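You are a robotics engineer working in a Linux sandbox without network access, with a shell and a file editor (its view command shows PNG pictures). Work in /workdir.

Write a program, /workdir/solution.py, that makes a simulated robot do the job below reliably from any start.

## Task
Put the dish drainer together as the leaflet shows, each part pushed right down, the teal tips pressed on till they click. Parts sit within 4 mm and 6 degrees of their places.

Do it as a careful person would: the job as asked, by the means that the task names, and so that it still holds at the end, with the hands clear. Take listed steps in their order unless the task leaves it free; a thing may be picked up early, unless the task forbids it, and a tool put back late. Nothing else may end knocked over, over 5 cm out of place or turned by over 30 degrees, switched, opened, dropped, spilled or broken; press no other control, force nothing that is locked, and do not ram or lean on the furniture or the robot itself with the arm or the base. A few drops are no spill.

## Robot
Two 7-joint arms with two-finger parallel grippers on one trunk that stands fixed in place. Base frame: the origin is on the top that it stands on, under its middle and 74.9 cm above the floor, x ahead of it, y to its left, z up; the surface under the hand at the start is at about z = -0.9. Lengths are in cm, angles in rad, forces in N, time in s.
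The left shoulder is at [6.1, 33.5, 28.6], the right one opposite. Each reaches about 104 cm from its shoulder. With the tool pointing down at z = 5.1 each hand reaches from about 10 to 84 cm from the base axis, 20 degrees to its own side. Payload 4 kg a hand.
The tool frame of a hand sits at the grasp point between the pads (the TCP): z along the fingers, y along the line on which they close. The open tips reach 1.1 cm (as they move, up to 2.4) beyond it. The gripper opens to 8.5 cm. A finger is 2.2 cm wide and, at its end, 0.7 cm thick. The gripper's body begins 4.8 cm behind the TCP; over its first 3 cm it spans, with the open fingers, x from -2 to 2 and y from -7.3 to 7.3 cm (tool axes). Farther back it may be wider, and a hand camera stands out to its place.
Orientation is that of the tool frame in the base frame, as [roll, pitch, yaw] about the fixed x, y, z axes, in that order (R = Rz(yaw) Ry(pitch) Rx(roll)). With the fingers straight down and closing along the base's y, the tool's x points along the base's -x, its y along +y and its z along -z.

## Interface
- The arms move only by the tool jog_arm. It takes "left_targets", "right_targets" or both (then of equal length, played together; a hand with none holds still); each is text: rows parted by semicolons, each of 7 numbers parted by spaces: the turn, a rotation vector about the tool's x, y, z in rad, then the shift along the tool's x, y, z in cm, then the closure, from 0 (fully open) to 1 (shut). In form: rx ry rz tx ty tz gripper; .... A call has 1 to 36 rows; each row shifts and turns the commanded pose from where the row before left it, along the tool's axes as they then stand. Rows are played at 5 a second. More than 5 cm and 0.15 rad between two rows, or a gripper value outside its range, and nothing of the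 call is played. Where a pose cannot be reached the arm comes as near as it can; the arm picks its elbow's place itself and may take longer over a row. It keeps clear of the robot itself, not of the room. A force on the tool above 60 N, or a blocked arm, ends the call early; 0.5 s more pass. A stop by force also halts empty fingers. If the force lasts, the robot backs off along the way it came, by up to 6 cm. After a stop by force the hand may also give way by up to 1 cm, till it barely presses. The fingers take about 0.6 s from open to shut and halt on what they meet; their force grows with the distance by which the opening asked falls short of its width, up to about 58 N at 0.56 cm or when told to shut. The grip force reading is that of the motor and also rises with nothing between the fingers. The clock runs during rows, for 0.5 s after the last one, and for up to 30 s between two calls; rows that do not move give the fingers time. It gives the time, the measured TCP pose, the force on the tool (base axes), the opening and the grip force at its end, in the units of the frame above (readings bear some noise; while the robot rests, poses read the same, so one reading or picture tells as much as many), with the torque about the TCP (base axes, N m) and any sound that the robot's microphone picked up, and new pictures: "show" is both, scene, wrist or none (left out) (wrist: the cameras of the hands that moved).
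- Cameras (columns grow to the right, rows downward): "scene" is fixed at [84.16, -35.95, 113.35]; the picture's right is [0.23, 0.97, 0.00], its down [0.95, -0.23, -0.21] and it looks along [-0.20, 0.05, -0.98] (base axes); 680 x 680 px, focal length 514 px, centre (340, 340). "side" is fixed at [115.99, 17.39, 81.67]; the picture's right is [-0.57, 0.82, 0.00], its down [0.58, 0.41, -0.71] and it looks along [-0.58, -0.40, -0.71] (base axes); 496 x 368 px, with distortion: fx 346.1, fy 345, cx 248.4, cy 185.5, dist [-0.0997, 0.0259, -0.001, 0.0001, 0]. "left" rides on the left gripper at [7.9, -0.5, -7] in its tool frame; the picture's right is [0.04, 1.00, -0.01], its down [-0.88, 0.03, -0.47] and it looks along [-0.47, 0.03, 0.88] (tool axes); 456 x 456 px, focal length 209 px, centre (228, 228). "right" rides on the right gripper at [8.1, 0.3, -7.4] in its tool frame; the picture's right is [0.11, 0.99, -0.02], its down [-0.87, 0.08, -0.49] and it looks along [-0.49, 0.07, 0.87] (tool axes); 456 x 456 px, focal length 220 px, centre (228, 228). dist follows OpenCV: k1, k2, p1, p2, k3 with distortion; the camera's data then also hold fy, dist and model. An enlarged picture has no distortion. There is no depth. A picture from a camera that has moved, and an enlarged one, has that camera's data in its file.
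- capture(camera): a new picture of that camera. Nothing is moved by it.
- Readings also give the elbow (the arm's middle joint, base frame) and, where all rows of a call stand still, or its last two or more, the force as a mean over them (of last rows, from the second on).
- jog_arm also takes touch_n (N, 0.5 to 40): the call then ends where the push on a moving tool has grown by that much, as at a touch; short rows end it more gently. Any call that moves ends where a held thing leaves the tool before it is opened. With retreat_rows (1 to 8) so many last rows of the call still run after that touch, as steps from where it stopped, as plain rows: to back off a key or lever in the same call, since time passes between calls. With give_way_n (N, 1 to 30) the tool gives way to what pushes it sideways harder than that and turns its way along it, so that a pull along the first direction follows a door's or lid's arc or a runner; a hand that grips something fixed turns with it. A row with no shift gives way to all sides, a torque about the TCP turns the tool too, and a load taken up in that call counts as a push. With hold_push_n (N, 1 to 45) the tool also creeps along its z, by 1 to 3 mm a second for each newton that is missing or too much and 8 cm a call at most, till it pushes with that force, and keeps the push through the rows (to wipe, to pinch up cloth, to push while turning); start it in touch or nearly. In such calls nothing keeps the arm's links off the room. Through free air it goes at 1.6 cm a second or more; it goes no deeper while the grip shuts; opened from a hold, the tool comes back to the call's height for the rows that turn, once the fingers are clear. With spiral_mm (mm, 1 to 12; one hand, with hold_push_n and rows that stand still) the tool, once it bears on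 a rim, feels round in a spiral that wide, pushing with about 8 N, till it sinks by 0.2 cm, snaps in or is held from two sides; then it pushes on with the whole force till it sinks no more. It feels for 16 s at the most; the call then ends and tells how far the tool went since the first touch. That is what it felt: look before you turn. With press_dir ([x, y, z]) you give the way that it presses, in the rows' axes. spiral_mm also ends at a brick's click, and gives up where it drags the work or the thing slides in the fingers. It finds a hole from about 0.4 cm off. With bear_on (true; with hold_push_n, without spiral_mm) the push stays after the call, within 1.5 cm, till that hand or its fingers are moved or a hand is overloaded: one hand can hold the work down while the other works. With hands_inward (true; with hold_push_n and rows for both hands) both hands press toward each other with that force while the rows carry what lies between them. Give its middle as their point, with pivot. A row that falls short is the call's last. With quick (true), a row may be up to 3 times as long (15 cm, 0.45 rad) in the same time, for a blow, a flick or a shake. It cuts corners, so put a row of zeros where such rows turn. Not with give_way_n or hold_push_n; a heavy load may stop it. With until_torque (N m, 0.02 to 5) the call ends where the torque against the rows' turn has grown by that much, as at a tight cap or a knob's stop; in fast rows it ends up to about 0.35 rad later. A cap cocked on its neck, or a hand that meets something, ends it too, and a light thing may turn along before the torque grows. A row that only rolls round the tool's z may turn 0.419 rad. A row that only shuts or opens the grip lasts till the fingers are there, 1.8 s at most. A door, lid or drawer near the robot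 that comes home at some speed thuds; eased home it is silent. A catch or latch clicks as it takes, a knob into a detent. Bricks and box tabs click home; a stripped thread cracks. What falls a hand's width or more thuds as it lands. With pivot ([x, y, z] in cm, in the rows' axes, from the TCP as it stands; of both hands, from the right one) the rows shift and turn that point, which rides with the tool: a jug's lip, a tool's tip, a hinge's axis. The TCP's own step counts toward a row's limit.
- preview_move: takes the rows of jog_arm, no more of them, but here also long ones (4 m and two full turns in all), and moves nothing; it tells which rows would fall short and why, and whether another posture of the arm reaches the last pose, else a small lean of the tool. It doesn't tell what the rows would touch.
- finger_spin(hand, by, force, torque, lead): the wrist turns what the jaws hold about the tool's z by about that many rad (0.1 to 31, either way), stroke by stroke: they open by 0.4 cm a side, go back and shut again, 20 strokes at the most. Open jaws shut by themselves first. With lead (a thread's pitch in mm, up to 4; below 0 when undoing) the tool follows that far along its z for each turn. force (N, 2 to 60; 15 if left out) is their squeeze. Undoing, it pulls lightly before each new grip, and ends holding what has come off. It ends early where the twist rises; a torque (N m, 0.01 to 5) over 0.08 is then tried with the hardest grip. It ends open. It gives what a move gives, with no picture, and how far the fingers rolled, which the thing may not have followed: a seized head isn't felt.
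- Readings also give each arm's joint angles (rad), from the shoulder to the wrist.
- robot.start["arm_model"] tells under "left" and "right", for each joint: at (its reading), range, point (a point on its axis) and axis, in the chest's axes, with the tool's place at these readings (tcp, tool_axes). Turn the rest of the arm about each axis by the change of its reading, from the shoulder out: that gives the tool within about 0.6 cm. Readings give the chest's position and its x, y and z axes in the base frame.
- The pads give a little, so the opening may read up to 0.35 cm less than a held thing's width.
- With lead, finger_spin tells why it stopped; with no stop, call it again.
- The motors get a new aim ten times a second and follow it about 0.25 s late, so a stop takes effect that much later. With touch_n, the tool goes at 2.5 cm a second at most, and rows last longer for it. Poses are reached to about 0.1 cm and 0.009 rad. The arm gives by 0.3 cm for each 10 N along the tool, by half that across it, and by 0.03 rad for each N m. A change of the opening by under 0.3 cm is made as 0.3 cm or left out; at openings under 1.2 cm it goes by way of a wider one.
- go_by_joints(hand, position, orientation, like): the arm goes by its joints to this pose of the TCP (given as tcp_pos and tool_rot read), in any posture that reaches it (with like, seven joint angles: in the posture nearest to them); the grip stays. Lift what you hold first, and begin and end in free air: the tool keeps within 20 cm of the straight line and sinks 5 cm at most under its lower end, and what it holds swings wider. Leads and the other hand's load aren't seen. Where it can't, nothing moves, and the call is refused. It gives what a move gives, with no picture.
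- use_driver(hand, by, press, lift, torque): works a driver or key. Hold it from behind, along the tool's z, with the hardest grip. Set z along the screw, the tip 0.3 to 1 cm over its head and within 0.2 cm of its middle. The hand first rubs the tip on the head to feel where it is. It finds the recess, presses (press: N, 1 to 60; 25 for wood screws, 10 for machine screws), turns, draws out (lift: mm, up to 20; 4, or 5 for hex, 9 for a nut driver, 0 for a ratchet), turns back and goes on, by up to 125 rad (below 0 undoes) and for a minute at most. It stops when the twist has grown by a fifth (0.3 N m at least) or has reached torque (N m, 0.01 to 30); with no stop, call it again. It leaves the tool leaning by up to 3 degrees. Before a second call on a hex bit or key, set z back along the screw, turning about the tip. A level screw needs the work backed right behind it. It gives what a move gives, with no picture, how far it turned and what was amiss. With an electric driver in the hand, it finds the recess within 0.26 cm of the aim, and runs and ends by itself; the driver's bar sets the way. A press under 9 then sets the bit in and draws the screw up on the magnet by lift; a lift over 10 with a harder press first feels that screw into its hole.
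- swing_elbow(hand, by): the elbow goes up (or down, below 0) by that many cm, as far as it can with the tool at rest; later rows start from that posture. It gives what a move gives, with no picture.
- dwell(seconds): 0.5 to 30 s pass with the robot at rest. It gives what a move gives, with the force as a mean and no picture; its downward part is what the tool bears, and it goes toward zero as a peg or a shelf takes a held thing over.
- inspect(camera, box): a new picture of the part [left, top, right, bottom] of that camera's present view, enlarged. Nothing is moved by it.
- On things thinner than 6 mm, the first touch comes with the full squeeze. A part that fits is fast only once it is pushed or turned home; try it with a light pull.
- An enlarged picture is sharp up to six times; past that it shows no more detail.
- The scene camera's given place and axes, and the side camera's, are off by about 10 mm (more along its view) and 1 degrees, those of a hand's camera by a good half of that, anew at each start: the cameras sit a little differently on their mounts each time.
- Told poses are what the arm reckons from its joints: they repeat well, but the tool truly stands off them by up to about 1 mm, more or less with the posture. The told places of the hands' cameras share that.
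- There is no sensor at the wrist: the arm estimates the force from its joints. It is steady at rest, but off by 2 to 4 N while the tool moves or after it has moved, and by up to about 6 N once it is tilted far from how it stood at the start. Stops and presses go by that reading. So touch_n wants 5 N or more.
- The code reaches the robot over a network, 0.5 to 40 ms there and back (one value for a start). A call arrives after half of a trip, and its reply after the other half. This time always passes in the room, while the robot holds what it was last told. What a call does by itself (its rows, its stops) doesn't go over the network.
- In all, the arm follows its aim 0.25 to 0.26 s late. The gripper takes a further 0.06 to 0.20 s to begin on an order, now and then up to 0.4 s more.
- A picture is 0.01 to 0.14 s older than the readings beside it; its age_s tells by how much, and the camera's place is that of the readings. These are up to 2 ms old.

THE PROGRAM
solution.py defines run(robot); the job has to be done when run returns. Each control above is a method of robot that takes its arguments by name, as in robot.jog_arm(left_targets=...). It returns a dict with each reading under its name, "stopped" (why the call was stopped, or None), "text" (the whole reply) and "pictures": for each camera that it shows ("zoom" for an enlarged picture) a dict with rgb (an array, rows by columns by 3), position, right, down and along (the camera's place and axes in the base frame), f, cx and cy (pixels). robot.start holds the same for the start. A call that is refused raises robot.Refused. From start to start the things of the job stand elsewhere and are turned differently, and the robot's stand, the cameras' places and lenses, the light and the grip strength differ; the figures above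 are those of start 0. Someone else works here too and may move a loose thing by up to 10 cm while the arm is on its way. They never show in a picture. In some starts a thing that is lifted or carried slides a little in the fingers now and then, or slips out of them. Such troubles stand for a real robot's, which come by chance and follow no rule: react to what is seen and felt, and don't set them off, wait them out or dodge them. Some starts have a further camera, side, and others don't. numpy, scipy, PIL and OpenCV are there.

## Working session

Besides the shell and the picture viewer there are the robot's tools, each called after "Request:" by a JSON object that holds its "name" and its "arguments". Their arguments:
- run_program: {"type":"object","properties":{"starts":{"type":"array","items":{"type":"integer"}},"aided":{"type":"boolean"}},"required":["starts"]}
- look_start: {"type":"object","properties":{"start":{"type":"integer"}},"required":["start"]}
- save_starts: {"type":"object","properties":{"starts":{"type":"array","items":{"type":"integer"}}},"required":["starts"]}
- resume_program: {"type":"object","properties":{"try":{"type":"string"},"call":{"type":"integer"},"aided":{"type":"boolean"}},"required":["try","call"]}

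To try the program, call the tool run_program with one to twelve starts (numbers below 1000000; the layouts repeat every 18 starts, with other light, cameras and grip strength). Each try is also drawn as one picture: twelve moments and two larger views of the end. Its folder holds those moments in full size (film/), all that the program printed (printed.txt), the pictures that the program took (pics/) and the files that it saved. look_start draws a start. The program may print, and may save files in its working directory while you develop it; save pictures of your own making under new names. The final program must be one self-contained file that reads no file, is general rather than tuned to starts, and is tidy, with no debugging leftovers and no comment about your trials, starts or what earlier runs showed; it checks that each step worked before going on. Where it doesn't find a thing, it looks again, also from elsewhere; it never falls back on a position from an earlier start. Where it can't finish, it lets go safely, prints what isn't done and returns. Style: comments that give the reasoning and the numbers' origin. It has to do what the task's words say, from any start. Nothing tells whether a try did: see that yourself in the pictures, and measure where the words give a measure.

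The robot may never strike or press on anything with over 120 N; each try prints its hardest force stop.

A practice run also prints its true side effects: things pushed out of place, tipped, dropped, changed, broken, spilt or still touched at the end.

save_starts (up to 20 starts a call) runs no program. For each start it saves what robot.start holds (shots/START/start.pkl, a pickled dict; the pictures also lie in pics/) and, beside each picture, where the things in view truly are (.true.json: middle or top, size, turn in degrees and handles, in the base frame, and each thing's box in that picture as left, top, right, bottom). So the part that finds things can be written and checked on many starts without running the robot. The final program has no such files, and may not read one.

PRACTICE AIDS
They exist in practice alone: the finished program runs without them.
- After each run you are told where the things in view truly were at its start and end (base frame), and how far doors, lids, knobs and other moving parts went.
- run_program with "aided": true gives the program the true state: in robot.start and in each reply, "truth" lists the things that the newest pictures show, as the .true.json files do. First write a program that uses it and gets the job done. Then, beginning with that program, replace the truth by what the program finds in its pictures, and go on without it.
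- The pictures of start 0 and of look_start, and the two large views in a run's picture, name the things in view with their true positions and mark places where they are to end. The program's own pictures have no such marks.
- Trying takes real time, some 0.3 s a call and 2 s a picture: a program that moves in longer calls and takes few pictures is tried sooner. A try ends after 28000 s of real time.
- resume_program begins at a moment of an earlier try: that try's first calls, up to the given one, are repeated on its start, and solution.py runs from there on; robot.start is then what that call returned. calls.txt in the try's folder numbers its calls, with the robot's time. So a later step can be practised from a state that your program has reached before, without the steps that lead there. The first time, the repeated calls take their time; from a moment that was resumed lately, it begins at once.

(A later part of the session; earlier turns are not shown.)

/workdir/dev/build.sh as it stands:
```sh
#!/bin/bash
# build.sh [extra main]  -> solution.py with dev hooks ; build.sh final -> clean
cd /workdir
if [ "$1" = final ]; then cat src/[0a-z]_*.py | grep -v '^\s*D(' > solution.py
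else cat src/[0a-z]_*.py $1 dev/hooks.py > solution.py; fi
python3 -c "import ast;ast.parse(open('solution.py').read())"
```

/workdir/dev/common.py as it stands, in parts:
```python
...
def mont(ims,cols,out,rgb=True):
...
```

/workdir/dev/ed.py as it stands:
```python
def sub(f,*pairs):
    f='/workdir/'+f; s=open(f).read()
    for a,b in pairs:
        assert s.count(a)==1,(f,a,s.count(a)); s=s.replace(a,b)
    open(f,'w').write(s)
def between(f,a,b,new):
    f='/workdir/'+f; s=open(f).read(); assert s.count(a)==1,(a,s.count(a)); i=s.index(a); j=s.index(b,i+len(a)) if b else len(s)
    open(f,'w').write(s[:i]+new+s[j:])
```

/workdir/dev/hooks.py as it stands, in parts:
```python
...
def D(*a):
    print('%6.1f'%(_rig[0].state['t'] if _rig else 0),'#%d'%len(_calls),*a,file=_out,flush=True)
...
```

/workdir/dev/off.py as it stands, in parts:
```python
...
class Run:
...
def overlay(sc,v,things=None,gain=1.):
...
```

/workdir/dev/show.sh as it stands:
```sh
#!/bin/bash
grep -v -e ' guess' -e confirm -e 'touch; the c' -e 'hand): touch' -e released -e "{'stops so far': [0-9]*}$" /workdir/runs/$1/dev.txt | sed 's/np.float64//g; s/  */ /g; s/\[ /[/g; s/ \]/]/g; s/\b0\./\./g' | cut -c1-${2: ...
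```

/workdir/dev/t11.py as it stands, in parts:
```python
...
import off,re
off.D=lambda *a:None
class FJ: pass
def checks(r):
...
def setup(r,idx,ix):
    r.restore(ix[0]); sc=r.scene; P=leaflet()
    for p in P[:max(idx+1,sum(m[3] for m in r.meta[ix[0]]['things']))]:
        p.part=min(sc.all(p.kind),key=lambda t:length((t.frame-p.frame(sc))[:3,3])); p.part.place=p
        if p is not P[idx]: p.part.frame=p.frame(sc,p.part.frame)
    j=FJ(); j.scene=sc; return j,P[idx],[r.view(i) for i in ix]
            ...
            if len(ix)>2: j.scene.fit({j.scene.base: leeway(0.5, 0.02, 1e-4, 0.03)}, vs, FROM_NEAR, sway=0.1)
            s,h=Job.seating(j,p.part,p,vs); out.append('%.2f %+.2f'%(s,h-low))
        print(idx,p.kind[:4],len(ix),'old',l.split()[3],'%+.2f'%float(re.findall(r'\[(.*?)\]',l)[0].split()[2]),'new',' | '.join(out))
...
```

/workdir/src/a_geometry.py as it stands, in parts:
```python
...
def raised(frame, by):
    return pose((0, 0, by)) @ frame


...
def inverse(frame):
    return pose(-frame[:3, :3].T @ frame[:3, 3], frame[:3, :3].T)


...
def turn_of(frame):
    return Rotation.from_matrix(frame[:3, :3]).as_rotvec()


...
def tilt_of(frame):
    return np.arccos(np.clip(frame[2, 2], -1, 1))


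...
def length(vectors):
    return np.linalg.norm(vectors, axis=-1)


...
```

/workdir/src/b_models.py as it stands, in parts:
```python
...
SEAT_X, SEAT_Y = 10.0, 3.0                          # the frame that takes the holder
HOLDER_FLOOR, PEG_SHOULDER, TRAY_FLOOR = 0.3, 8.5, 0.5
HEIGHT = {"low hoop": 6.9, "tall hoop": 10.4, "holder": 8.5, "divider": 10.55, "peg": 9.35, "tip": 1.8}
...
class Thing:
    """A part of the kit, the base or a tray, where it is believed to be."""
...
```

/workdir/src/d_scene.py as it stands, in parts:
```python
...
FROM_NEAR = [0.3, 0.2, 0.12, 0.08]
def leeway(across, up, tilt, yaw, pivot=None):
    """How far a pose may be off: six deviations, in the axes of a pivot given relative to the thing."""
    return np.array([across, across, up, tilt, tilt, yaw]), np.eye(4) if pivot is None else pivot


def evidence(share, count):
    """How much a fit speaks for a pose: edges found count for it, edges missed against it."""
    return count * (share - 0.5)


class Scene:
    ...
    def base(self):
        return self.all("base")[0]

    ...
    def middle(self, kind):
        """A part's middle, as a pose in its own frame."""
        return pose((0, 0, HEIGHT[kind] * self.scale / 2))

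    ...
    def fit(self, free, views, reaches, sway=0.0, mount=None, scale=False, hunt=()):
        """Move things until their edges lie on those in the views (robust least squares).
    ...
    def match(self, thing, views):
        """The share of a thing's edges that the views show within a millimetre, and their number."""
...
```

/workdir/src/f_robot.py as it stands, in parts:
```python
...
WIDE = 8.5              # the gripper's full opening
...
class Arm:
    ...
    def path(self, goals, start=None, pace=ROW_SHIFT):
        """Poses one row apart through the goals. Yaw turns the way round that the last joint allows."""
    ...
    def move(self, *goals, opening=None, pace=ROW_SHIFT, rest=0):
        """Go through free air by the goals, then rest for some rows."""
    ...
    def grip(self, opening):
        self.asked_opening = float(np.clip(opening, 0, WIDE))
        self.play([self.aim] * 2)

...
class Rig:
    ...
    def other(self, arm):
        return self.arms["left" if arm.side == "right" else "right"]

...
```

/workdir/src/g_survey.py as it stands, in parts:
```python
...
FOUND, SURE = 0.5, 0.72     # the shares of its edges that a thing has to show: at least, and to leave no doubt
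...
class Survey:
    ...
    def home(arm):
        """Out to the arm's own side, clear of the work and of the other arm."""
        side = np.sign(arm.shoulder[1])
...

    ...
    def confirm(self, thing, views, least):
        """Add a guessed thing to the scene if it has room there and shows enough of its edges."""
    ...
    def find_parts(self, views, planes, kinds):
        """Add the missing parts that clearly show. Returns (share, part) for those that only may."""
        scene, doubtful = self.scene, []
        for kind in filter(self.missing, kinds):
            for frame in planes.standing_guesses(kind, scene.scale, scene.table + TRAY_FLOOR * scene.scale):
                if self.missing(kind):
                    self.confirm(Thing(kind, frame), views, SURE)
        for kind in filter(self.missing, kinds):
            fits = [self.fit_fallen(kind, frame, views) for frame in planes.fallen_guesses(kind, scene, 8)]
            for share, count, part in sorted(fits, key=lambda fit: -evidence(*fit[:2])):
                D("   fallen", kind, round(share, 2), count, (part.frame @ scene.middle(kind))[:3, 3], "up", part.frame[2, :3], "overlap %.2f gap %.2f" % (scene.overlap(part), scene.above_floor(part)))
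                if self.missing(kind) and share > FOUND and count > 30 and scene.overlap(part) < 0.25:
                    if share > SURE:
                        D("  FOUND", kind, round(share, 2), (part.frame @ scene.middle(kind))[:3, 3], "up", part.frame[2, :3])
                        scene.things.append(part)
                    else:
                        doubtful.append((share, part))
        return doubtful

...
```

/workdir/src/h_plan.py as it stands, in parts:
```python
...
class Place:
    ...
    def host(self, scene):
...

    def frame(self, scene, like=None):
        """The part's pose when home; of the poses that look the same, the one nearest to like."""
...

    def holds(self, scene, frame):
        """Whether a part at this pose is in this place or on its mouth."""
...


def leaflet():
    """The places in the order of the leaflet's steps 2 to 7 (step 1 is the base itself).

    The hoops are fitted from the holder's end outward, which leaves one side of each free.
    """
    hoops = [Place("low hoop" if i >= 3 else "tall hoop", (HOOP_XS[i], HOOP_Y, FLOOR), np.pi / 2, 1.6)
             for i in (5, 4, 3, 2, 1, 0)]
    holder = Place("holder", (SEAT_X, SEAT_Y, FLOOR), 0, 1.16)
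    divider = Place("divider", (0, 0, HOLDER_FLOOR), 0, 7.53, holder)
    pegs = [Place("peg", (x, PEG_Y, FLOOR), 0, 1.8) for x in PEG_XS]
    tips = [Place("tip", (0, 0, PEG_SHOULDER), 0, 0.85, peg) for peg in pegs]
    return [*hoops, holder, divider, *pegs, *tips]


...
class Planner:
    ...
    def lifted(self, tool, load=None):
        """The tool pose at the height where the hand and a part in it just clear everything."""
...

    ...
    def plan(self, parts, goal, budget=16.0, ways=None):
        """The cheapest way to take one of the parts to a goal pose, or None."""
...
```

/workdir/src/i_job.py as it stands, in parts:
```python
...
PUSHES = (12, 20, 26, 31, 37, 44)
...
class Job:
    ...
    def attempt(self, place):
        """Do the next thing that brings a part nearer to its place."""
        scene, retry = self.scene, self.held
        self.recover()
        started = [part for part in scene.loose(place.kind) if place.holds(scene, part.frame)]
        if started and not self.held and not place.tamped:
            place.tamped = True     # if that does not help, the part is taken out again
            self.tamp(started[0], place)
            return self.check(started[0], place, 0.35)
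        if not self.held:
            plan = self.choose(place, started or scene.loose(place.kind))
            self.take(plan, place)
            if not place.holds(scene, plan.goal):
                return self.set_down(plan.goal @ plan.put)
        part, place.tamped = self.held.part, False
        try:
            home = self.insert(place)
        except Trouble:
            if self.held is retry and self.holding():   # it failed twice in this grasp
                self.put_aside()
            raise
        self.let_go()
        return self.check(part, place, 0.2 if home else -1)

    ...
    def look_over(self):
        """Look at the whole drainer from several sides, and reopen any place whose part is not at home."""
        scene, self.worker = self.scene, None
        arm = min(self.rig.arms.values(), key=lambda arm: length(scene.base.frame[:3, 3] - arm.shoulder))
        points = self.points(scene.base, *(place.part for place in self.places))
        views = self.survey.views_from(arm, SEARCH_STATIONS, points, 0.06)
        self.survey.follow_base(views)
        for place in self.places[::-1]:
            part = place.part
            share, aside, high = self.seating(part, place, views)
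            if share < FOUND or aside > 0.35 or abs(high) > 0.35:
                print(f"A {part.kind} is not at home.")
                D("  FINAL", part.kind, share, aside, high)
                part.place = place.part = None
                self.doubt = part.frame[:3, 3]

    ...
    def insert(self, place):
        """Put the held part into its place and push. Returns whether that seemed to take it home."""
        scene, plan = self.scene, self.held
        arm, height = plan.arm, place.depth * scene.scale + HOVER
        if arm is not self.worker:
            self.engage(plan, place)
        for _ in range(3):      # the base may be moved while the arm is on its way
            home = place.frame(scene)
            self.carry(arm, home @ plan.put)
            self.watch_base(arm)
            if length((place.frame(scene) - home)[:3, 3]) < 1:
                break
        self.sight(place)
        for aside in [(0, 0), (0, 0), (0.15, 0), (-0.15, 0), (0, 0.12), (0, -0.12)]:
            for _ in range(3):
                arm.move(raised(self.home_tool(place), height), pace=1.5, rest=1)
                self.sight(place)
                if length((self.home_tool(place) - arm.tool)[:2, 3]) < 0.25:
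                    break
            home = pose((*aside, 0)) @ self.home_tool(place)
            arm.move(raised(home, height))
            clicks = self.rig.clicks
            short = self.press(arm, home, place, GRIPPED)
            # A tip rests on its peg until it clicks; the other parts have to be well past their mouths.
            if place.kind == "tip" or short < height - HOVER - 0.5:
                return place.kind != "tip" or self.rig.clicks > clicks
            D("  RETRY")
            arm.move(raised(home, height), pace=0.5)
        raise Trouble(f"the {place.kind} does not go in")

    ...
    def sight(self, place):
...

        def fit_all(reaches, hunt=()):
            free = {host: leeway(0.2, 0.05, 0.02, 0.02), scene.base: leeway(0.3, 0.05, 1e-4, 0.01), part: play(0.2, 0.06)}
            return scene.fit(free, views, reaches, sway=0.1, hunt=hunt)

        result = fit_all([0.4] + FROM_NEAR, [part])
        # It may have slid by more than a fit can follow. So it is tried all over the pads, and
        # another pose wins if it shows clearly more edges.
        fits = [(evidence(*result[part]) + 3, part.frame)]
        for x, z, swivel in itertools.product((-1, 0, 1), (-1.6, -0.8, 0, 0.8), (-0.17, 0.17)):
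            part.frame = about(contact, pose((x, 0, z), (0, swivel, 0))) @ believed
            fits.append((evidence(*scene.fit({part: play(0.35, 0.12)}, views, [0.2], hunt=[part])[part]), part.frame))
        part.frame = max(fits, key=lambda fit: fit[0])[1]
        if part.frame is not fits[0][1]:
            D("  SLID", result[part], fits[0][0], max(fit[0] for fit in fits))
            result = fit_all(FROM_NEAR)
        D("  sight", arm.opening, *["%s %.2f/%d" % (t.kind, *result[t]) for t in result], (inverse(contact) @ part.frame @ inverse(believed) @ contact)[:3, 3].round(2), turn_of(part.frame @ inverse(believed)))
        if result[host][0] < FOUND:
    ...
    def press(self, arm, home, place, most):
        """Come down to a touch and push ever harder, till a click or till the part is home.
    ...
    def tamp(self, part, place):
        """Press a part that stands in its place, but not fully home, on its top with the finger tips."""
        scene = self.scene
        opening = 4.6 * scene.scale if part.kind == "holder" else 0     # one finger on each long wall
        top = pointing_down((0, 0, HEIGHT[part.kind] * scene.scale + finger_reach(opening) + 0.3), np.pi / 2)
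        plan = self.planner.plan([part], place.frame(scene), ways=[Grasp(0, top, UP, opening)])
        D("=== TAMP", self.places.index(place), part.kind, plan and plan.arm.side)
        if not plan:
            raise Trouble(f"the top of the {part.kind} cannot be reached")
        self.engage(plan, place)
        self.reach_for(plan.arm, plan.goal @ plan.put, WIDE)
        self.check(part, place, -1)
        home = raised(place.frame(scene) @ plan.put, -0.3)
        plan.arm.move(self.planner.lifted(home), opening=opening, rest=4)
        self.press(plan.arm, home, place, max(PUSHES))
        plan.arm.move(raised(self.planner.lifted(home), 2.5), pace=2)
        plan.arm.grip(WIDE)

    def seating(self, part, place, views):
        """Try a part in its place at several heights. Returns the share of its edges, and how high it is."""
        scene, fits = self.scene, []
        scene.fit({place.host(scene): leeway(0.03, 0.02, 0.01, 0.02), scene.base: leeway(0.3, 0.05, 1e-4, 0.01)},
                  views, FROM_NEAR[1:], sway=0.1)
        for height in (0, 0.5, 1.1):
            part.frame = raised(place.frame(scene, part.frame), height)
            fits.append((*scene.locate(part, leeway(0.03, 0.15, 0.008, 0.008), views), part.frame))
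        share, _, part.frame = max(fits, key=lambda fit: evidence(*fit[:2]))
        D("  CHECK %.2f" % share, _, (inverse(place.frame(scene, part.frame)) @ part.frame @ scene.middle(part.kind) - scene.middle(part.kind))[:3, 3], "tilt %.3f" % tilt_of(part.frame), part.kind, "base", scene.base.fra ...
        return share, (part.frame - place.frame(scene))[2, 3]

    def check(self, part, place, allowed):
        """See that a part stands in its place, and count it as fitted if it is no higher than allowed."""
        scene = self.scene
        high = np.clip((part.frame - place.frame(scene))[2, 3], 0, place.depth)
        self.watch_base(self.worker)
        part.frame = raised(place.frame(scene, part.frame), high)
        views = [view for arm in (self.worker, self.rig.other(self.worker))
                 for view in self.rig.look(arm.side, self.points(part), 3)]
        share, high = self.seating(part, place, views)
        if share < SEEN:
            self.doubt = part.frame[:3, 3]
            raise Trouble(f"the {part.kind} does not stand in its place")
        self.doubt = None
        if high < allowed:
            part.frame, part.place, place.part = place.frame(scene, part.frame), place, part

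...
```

View /tmp/m.png

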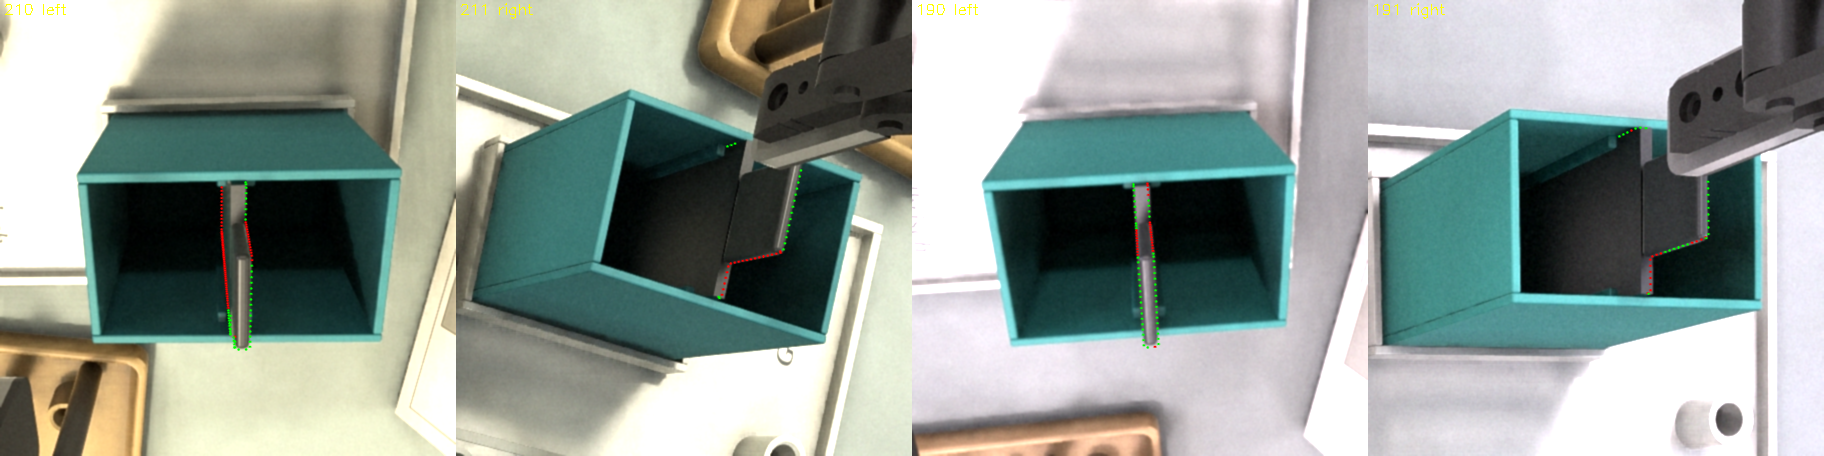

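```bash
cd /workdir/dev && ls ../runs/013_start3 && for r in 3 5; do bash show.sh 013_start$r 150 | awk '/PLAN 6/,/PLAN 8/' | grep -e push -e touch -e PLAN; done
python3 - <<'EOF'
from ed import *
between('src/i_job.py','    def seating(','    def check(','''    def seating(self, part, place, views):
        """How high a part stands in its place; infinitely, if it is not seen there."""
        scene, fits = self.scene, []
        around = {place.host(scene): leeway(0.03, 0.02, 0.01, 0.02), scene.base: leeway(0.3, 0.05, 1e-4, 0.01)}
        play = leeway(0.08, 0.15, 0.008, 0.008)
        scene.fit(around, views, FROM_NEAR[1:], sway=0.1)
        for height in (0, 0.5, 1.1):
            part.frame = raised(place.frame(scene, part.frame), height)
            share, count = scene.fit({part: play}, views, FROM_NEAR[1:3], hunt=[part])[part]
            fits.append((evidence(share - 0.06 * height, count), part.frame))
        part.frame = max(fits, key=lambda fit: fit[0])[1]
        share, count = scene.fit(around | {part: play}, views, FROM_NEAR[1:], sway=0.1)[part]
        D("  CHECK %.2f" % share, count, (inverse(place.frame(scene, part.frame)) @ part.frame @ scene.middle(part.kind) - scene.middle(part.kind))[:3, 3], "tilt %.3f" % tilt_of(part.frame), part.kind, "base", scene.base.frame[:3, 3])
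        # Half of the divider's edges are lost against the holder's dark inside.
        seen = share > FOUND * (0.5 if part.kind == "divider" else 1) and place.holds(scene, part.frame)
        return (part.frame - place.frame(scene))[2, 3] if seen else np.inf

''')
sub('src/i_job.py',('''        share, high = self.seating(part, place, views)
        if share < SEEN:
''','''        high = self.seating(part, place, views)
        if high == np.inf:
'''),('''            share, aside, high = self.seating(part, place, views)
            if share < FOUND or aside > 0.35 or abs(high) > 0.35:
                print(f"A {part.kind} is not at home.")
                D("  FINAL", part.kind, share, aside, high)
''','''            # A tip hides its peg's top, and so tells for both.
            covered = part.kind == "peg" and any(other.on is place and other.part for other in self.places)
            if not covered and self.seating(part, place, views) > 0.35:
                print(f"A {part.kind} is not at home.")
                D("  FINAL", part.kind)
'''))
sub('dev/t11.py',("off.D=lambda *a:None","LOG=[]; off.D=lambda *a:LOG.append(a)"),("s,h=Job.seating(j,p.part,p,vs); out.append('%.2f %+.2f'%(s,h-low))","h=Job.seating(j,p.part,p,vs); out.append('%s %+.2f %.2f'%(LOG[-1][0][-4:],h-low,length(LOG[-1][2][:2])))"))
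EOF
(python3 t11.py 013_start5 > /tmp/a5.txt &  python3 t11.py 013_start3 > /tmp/a3.txt; wait; paste /tmp/a5.txt /tmp/a3.txt | sed 's/0\./\./g' | tail -n +7)
```

```text
calls.txt
dev.txt
film
film.png
log.pkl
pics
printed.txt
solution.py
 357.3 #311 === PLAN 6 holder left cost .1 at [53.634 39.66 .381] lean .00 .00 open 7.0 [. . .545]
 399.6 #335 touch -.02 [.05 -.041 -.02] [-.8, -.2, .2]
 401.1 #336 push 12 [.02 -.041 -.04] [-1.4, .3, 11.0] 5.4
 402.7 #337 push 20 [.05 -.031 -.05] [1.4, .1, 18.0] 5.4
 409.1 #346 === PLAN 7 divider left cost .3 at [63.148 42.286 .417] lean .01 .00 open 2.0 [. . 1.038]
 432.6 #367 touch 7.37 [.034 -.037 7.365] [-.6, -.2, 1.8]
 434.1 #368 push 12 [.024 .023 7.355] [.3, -1.2, 12.7] .39
 435.7 #369 push 20 [-.136 .073 6.445] [1.3, -1.2, 5.5] .39
 437.2 #370 push 20 [-.136 .053 4.825] [.5, -2.6, 6.4] .39
 438.7 #371 push 20 [-.136 .073 2.955] [.0, -1.0, 6.1] .39
 440.3 #372 push 20 [-.126 .073 1.215] [.6, -1.5, 6.4] .39
 441.8 #373 push 20 [-.106 .083 .265] [-3.0, .8, 18.6] .39
 443.3 #374 push 20 [-.076 .083 .265] [-3.3, 1.1, 20.3] .39
 449.4 #383 === PLAN 8 peg left cost .8 at [59.954 31.19 .419] lean .16 .16 open 2.8 [. . 1.15]
 374.3 #336 === PLAN 6 holder left cost .1 at [53.485 32.38 -.25] lean .00 .00 open 7.1 [. . .516]
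 416.5 #360 touch -.06 [.096 -.019 -.064] [1.4, .1, -.3]
 418.0 #361 push 12 [.016 -.019 -.084] [3.5, -.3, 9.3] 5.55
 419.5 #362 push 20 [.006 .041 -.094] [2.6, .3, 19.7] 5.55
 425.6 #371 === PLAN 7 divider left cost .4 at [64.038 30.493 -.23] lean .05 .00 open 2.0 [. . 1.038]
 454.2 #392 touch .25 [.01 .026 .252] [.4, -1.5, 1.5]
 455.7 #393 push 12 [-.06 .076 .232] [1.9, -2.1, 11.7] .4
 457.2 #394 push 20 [-.03 .086 .222] [1.0, -2.1, 19.4] .4
 463.2 #403 === PLAN 8 peg left cost .4 at [57.484 17.554 -.237] lean .00 .00 open 2.8 [. . 1.15]
6 hold 2 old 1.00 -.07 new 1.00 -.07 .05 | 1.00 -.08 .05	6 hold 2 old .99 -.06 new .99 -.06 .02 | .99 -.08 .02
7 divi 2 old .56 +.12 new .59 +.10 .13 | .66 +.09 .15	7 divi 2 old .77 +.13 new .77 +.14 .06 | .77 +.12 .05
8 peg 2 old .97 -.03 new .96 -.02 .02 | .96 -.03 .02	8 peg 2 old .99 +.01 new .99 +.01 .01 | .97 -.22 .00
9 peg 2 old .94 -.04 new .94 -.04 .04 | .94 -.05 .04	9 peg 2 old .97 -.03 new .95 -.03 .01 | .96 -.31 .04
10 peg 2 old .94 -.14 new .96 -.14 .04 | .97 -.16 .05	10 peg 2 old 1.00 -.04 new 1.00 -.02 .09 | 1.00 -.04 .09
11 peg 2 old .94 -.07 new .94 -.06 .02 | .93 -.06 .03	11 peg 2 old .93 -.04 new .95 -.02 .02 | .95 -.04 .03
12 tip 2 old .92 -.01 new .95 -.06 .27 | .95 -.07 .27	12 tip 2 old .95 -.05 new .95 -.06 .10 | .95 -.08 .09
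13 tip 2 old .93 +.35 new .93 +.34 .35 | .93 +.33 .35	13 tip 2 old .96 -.01 new .66 -.22 .25 | .66 -.25 .25
13 tip 2 old .98 +.32 new .98 +.35 .21 | .98 +.34 .21	14 tip 2 old .96 +.01 new .96 -.10 .12 | .96 -.12 .12
13 tip 2 old .65 +.33 new .97 -.08 .11 | .97 -.09 .11	15 tip 2 old .97 +.08 new .97 +.07 .08 | .97 +.05 .08
14 tip 2 old .97 +.31 new .98 +.35 .18 | .98 +.34 .18	15 tip 20 old .98 +.07 new .98 +.10 .01
14 tip 2 old .97 +.33 new .98 +.39 .24 | .98 +.39 .24	14 tip 20 old .93 +.03 new .93 -.01 .08
14 tip 2 old .96 -.16 new .96 -.14 .14 | .96 -.15 .14	13 tip 20 old .95 -.08 new .95 -.02 .11
15 tip 2 old .98 +.20 new .98 +.24 .21 | .98 +.24 .21	12 tip 20 old .92 -.12 new .92 -.05 .06
15 tip 2 old .97 +.24 new .97 +.26 .20 | .97 +.25 .20	11 peg 20 old .84 +.02 new .84 +.00 .06
15 tip 2 old .98 -.04 new .98 -.07 .18 | .98 -.08 .18	10 peg 20 old .89 -.06 new .91 +.01 .17
15 tip 20 old .99 -.01 new .99 -.01 .12	9 peg 20 old .78 +.05 new .89 +inf .03
14 tip 20 old .98 -.16 new .97 -.03 .14	8 peg 20 old .96 +.07 new .89 +.00 .03
13 tip 20 old .97 -.12 new .97 -.02 .14	7 divi 20 old .69 +.18 new .69 +.17 .03
12 tip 20 old .97 -.01 new .98 -.03 .17	6 hold 20 old .96 -.05 new .95 -.05 .04
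11 peg 20 old .94 -.02 new .96 +.00 .04	5 tall 20 old .92 -.00 new .93 -.00 .02
10 peg 20 old .93 +.12 new .92 +.00 .04	4 tall 20 old .87 -.02 new .91 -.02 .02
9 peg 20 old .99 +.09 new .99 +.00 .04	3 tall 20 old .89 -.02 new .88 -.02 .04
8 peg 20 old .93 -.03 new .99 +.00 .05	2 low  20 old .94 -.02 new .94 -.02 .03
7 divi 20 old .53 +.13 new .57 +.14 .04	1 low  20 old .97 -.00 new .97 +.00 .05
6 hold 20 old .95 -.01 new .92 -.01 .07	0 low  20 old .95 -.01 new .94 -.01 .03
5 tall 20 old .93 -.00 new .93 +.00 .06	221s
4 tall 20 old .89 +.01 new .89 +.01 .03	
3 tall 20 old .90 +.01 new .91 +.01 .04	
2 low  20 old .92 -.01 new .93 -.00 .04	
1 low  20 old .92 -.01 new .92 -.00 .01	
0 low  20 old .95 +.00 new .95 +.01 .03	
231s	
```

```bash
cd /workdir/dev && cat > /tmp/x.py <<'EOF'
import sys; sys.path.insert(0,'/workdir/dev')
from t11 import *
ims=[]
for name in ('013_start5','013_start3'):
    r=Run(name)
    for idx,ix,l in checks(r):
        if idx==13 and len(ix)==2:
            j,p,vs=setup(r,idx,ix); print(Job.seating(j,p.part,p,vs),[(v.shift[:3,3],turn_of(v.shift)) for v in vs],turn_of(p.on.part.frame),[[j.scene.match(t,[v]) for v in vs] for t in (p.on.part,j.scene.base)])
            ims+=[overlay(j.scene,v,[p.part,p.on.part,j.scene.base],1.2) for v in vs]; break
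mont(ims,4,'/tmp/m.png')
EOF
python3 /tmp/x.py | cut -c1-600
```

```text
0.3403169583170822 [(array([0., 0., 0.]), array([0., 0., 0.])), (array([-0.073, -0.016,  0.064]), array([0.001, 0.   , 0.001]))] [ 0.035 -0.016 -0.433] [[(1.0, 70), (1.0, 56)], [(0.9210526315789473, 418), (0.7616580310880829, 193)]]
-0.22233012608802305 [(array([0., 0., 0.]), array([0., 0., 0.])), (array([0.033, 0.057, 0.035]), array([ 0.001,  0.   , -0.   ]))] [-0.034  0.016 -0.591] [[(0.6515151515151515, 66), (0.9836065573770492, 61)], [(0.8753246753246753, 385), (0.9166666666666666, 156)]]
```

View /tmp/m.png

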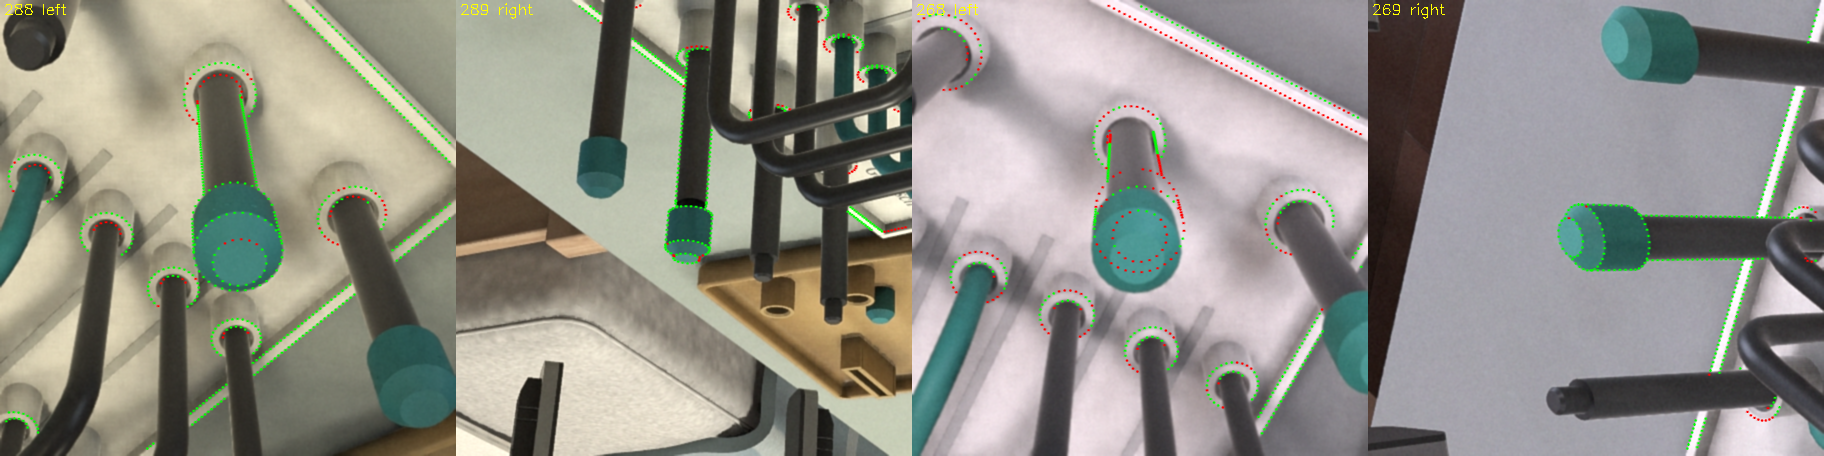

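```bash
cd /workdir/dev && python3 - <<'EOF'
from ed import *
sub('src/i_job.py',('''        scene, fits = self.scene, []
        around = {place.host(scene): leeway(0.03, 0.02, 0.01, 0.02), scene.base: leeway(0.3, 0.05, 1e-4, 0.01)}
''','''        scene, fits = self.scene, []
        if place.on:
            place.on.part.frame = place.on.frame(scene, place.on.part.frame)
        around = {place.host(scene): leeway(0.03, 0.02, 0.001, 0.02), scene.base: leeway(0.3, 0.05, 1e-4, 0.01)}
'''),('''        fits = [(evidence(*result[part]) + 3, part.frame)]
''','''        fits = [(evidence(*result[part]) + 3 + 0.05 * result[part][1], part.frame)]
'''))
sub('src/b_models.py',('TRAY_FLOOR = 0.3, 8.5','TRAY_FLOOR = 0.4, 8.5'))
sub('src/h_plan.py',('0, 7.53, holder','0, 7.43, holder'))
sub('src/g_survey.py',('''                    self.confirm(Thing(kind, frame), views, SURE)''','''                    self.confirm(Thing(kind, frame), views, SURE if kind in ("tip", "holder") else 0.6)'''))
sub('dev/t11.py',("        out=[]\n","        out=[]\n        if idx<12 and idx!=7: continue\n"))
EOF
(python3 t11.py 013_start5 > /tmp/a5.txt &  python3 t11.py 013_start3 > /tmp/a3.txt; wait; paste /tmp/a5.txt /tmp/a3.txt | sed 's/0\./\./g')
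```

```text
7 divi 2 old .56 +.12 new .60 +.01 .15 | .68 -.01 .15	7 divi 2 old .77 +.13 new .76 +.04 .06 | .75 +.02 .06
12 tip 2 old .92 -.01 new .94 -.07 .04 | .94 -.07 .04	12 tip 2 old .95 -.05 new .95 -.06 .11 | .95 -.08 .11
13 tip 2 old .93 +.35 new .93 +.35 .04 | .93 +.35 .04	13 tip 2 old .96 -.01 new .96 +.02 .24 | .96 -.00 .24
13 tip 2 old .98 +.32 new .98 +.34 .13 | .98 +.34 .13	14 tip 2 old .96 +.01 new .96 -.11 .12 | .96 -.13 .12
13 tip 2 old .65 +.33 new .97 -.09 .12 | .97 -.09 .12	15 tip 2 old .97 +.08 new .97 +.07 .04 | .97 +.05 .04
14 tip 2 old .97 +.31 new .98 +.35 .13 | .98 +.34 .13	15 tip 20 old .98 +.07 new .98 +.11 .05
14 tip 2 old .97 +.33 new .97 +.40 .12 | .97 +.39 .12	14 tip 20 old .93 +.03 new .93 -.01 .13
14 tip 2 old .96 -.16 new .96 -.15 .11 | .96 -.15 .11	13 tip 20 old .95 -.08 new .95 -.03 .03
15 tip 2 old .98 +.20 new .98 +.25 .18 | .98 +.24 .18	12 tip 20 old .92 -.12 new .92 -.04 .03
15 tip 2 old .97 +.24 new .97 +.26 .20 | .97 +.25 .20	7 divi 20 old .69 +.18 new .69 +.08 .03
15 tip 2 old .98 -.04 new .98 -.07 .16 | .98 -.08 .16	71s
15 tip 20 old .99 -.01 new .99 -.01 .02	
14 tip 20 old .98 -.16 new .97 -.03 .02	
13 tip 20 old .97 -.12 new .97 -.02 .01	
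12 tip 20 old .97 -.01 new .98 -.03 .01	
7 divi 20 old .53 +.13 new .57 +.04 .04	
76s	
```

```bash
cd /workdir/dev && python3 - <<'EOF'
from ed import *
sub('src/i_job.py',('''            self.tamp(started[0], place)
            return self.check(started[0], place, 0.35)
''','''            # A tip that has not clicked stands 2.5 to 4 mm high.
            return self.check(started[0], place, 0.35 if self.tamp(started[0], place) else 0.17)
'''),('''        """Press a part that stands in its place, but not fully home, on its top with the finger tips."""
''','''        """Press a part that is not fully home on its top with the finger tips. Returns as insert does."""
'''),('''        self.press(plan.arm, home, place, max(PUSHES))
        plan.arm.move(raised(self.planner.lifted(home), 2.5), pace=2)
        plan.arm.grip(WIDE)
''','''        clicks = self.rig.clicks
        self.press(plan.arm, home, place, max(PUSHES))
        plan.arm.move(raised(self.planner.lifted(home), 2.5), pace=2)
        plan.arm.grip(WIDE)
        return place.kind != "tip" or self.rig.clicks > clicks
'''))
EOF
bash build.sh
```

```text
(no output)
```

Request:
{"name": "run_program", "arguments": {"starts": [2,7], "aided": true}}

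```text
start 2: the program ran to its end; ended at 1407 s after 1063 calls; force stops 0; side effects: none; picture: runs/014_start2/film.png
truly, at the start (base frame, cm): drainer base middle [42.2, 2.1, 0.8], turned 84.0 degrees; tall black hoop middle [58.5, -34.1, 4.7], turned 156.0 degrees; tall black hoop middle [44.1, -32.7, 4.7], turned 48.0 degrees; tall black hoop middle [45.3, -26.9, 4.7], turned -106.0 degrees; low teal hoop middle [52.1, -24.5, 3.1], turned -75.0 degrees; low teal hoop middle [47.0, -38.0, 3.1], turned 59.0 degrees; low teal hoop middle [53.9, -31.3, 3.1], turned 116.0 degrees; black peg middle [56.8, 29.2, 4.2], turned 178.0 degrees; black peg middle [50.5, 29.9, 4.2], turned 10.0 degrees; black peg middle [46.2, 30.1, 4.2], turned -125.0 degrees; black peg middle [43.2, 30.9, 4.2], turned -161.0 degrees; cutlery holder middle [48.3, 41.1, 3.8], turned 93.0 degrees; black divider middle [59.7, 38.3, 4.7], turned 73.0 degrees; teal tip middle [58.4, 32.7, 0.6], turned 27.0 degrees; teal tip middle [52.5, 33.9, 0.6], turned -62.0 degrees; teal tip middle [48.3, 34.7, 0.6], turned 58.0 degrees
truly, at the end (base frame, cm): drainer base middle [42.1, 2.1, 0.8], turned 83.0 degrees; tall black hoop middle [38.2, -6.7, 5.6], turned 83.0 degrees; tall black hoop middle [38.5, -4.3, 5.5], turned 83.0 degrees; tall black hoop middle [37.7, -9.1, 6.2], turned -97.0 degrees; low teal hoop middle [39.4, 3.6, 3.9], turned -97.0 degrees; low teal hoop middle [39.1, 0.9, 3.9], turned 83.0 degrees; low teal hoop middle [38.8, -1.6, 3.9], turned 83.0 degrees; black peg middle [48.8, 5.6, 5.0], turned 160.0 degrees; black peg middle [58.5, 16.6, -0.1], turned -2.0 degrees; black peg middle [48.1, 0.4, 5.0], turned -163.0 degrees; black peg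 middle [38.4, 22.8, -0.1], turned 26.0 degrees; cutlery holder middle [48.3, 41.2, 3.8], turned 93.0 degrees; black divider middle [59.7, 38.3, 4.7], turned 73.0 degrees; teal tip middle [46.4, 14.2, 1.4], turned 34.0 degrees; teal tip middle [46.5, 23.3, 0.1], turned -58.0 degrees; teal tip middle [48.1, 0.4, 9.5], turned -174.0 degrees
et there: out of reach.
Trying anew, as the left arm did not get there: out of reach.
Trying anew, as the left arm did not get there: out of reach.
Trying anew, as the left arm did not get there: out of reach.
Trying anew, as the left arm did not get there: out of reach.
Trying anew, as the left arm did not get there: out of reach.
Trying anew, as the left arm did not get there: out of reach.
Trying anew, as the left arm did not get there: out of reach.
Trying anew, as the left arm did not get there: out of reach.
Trying anew, as the left arm did not get there: out of reach.
Trying anew, as the left arm did not get there: out of reach.
Trying anew, as the left arm did not get there: out of reach.
Trying anew, as the left arm did not get there: out of reach.
Trying anew, as the left arm did not get there: out of reach.
Trying anew, as the left arm did not get there: out of reach.
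Trying anew, as the left arm did not get there: out of reach.
Trying anew, as the left arm did not get there: out of reach.
Trying anew, as the left arm did not get there: out of reach.
Trying anew, as the left arm did not get there: out of reach.
Trying anew, as the left arm did not get there: out of reach.
Trying anew, as the left arm did not get there: out of reach.
Trying anew, as the left arm did not get there: out of reach.
Trying anew, as the left arm did not get there: out of reach.
Trying anew, as the left arm did not get there: out of reach.
Trying anew, as the left arm did not get there: out of reach.
Trying anew, as the left arm did not get there: out of reach.
Trying anew, as the left arm did not get there: out of reach.
Trying anew, as the left arm did not get there: out of reach.
Trying anew, as the left arm did not get there: out of reach.
Trying anew, as the left arm did not get there: out of reach.
Trying anew, as the left arm did not get there: out of reach.
Trying anew, as the left arm did not get there: out of reach.
Trying anew, as the left arm did not get there: out of reach.
Trying anew, as the left arm did not get there: out of reach.
Trying anew, as the left arm did not get there: out of reach.
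Trying anew, as the left arm did not get there: out of reach.
Trying anew, as the left arm did not get there: out of reach.
Trying anew, as practice drop.
Trying anew, as a peg near the peg has been moved.
Trying anew, as practice drop.
Trying anew, as practice drop.
Trying anew, as practice drop.
Not fitted: 1 x tall hoop, 1 x holder, 1 x divider, 2 x peg, 2 x tip

start 7: the program ran to its end; ended at 658 s after 470 calls; force stops 0; side effects: none; picture: runs/014_start7/film.png
truly, at the start (base frame, cm): drainer base middle [40.5, -18.2, 0.9], turned 79.0 degrees; tall black hoop middle [40.9, -60.6, 4.8], turned -33.0 degrees; tall black hoop middle [43.4, -55.1, 4.8], turned -95.0 degrees; tall black hoop middle [41.7, -50.2, 4.8], turned -126.0 degrees; low teal hoop middle [50.6, -60.8, 3.2], turned 75.0 degrees; low teal hoop middle [51.9, -54.9, 3.2], turned 19.0 degrees; low teal hoop middle [51.9, -49.0, 3.2], turned -148.0 degrees; black peg middle [62.4, -1.3, 4.3], turned 36.0 degrees; black peg middle [57.8, -0.2, 4.3], turned -62.0 degrees; black peg middle [54.6, 1.9, 4.3], turned -96.0 degrees; black peg middle [48.6, 2.0, 4.3], turned 177.0 degrees; cutlery holder middle [55.2, 11.5, 3.9], turned 48.0 degrees; black divider middle [65.5, 10.4, 4.9], turned 82.0 degrees; teal tip middle [61.8, 4.1, 0.7], turned -122.0 degrees; teal tip middle [57.3, 2.7, 0.7], turned 143.0 degrees; teal tip middle [53.3, 6.4, 0.7], turned -106.0 degrees
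truly, at the end (base frame, cm): drainer base middle [40.4, -18.2, 0.9], turned 79.0 degrees; tall black hoop middle [33.2, -55.6, 0.8], turned -179.0 degrees; tall black hoop middle [42.4, -55.8, 0.3], turned -176.0 degrees; tall black hoop middle [34.8, -39.0, -0.2], turned 41.0 degrees; low teal hoop middle [40.2, -30.1, 1.5], turned -106.0 degrees; low teal hoop middle [37.4, -19.1, 4.1], turned -101.0 degrees; low teal hoop middle [37.9, -16.5, 4.1], turned -102.0 degrees; black peg middle [62.4, -1.3, 4.3], turned 36.0 degrees; black peg middle [57.8, -0.2, 4.3], turned -62.0 degrees; black peg middle [54.6, 1.9, 4.3], turned -96.0 degrees; black peg middle [48.6, 2.0, 4.3], turned 177.0 degrees; cutlery holder middle [55.2, 11.5, 3.9], turned 48.0 degrees; black divider middle [65.5, 10.4, 4.9], turned 82.0 degrees; teal tip middle [61.8, 4.1, 0.7], turned -122.0 degrees; teal tip middle [57.3, 2.7, 0.7], turned 143.0 degrees; teal tip middle [53.3, 6.4, 0.7], turned -106.0 degrees
here: out of reach.
Trying anew, as the right arm did not get there: out of reach.
Trying anew, as the right arm did not get there: out of reach.
Trying anew, as the right arm did not get there: out of reach.
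Trying anew, as the right arm did not get there: out of reach.
Trying anew, as the right arm did not get there: out of reach.
Trying anew, as the right arm did not get there: out of reach.
Trying anew, as the right arm did not get there: out of reach.
Trying anew, as the right arm did not get there: out of reach.
Trying anew, as the right arm did not get there: out of reach.
Trying anew, as the right arm did not get there: out of reach.
Trying anew, as the right arm did not get there: out of reach.
Trying anew, as the right arm did not get there: out of reach.
Trying anew, as the right arm did not get there: out of reach.
Trying anew, as the right arm did not get there: out of reach.
Trying anew, as the right arm did not get there: out of reach.
Trying anew, as the right arm did not get there: out of reach.
Trying anew, as the right arm did not get there: out of reach.
Trying anew, as the right arm did not get there: out of reach.
Trying anew, as the right arm did not get there: out of reach.
Trying anew, as the right arm did not get there: out of reach.
Trying anew, as the right arm did not get there: out of reach.
Trying anew, as the right arm did not get there: out of reach.
Trying anew, as the right arm did not get there: out of reach.
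Trying anew, as the right arm did not get there: out of reach.
Trying anew, as the right arm did not get there: out of reach.
Trying anew, as the right arm did not get there: out of reach.
Trying anew, as the right arm did not get there: out of reach.
Trying anew, as the right arm did not get there: out of reach.
Trying anew, as the right arm did not get there: out of reach.
Trying anew, as the right arm did not get there: out of reach.
Trying anew, as the right arm did not get there: out of reach.
Trying anew, as the right arm did not get there: out of reach.
Trying anew, as the right arm did not get there: out of reach.
Trying anew, as the right arm did not get there: out of reach.
Trying anew, as the right arm did not get there: out of reach.
Trying anew, as the right arm did not get there: out of reach.
Trying anew, as the right arm did not get there: out of reach.
While clearing up, the right arm did not get there: out of reach.
Not fitted: 1 x low hoop, 3 x tall hoop, 1 x holder, 1 x divider, 4 x peg, 4 x tip
```

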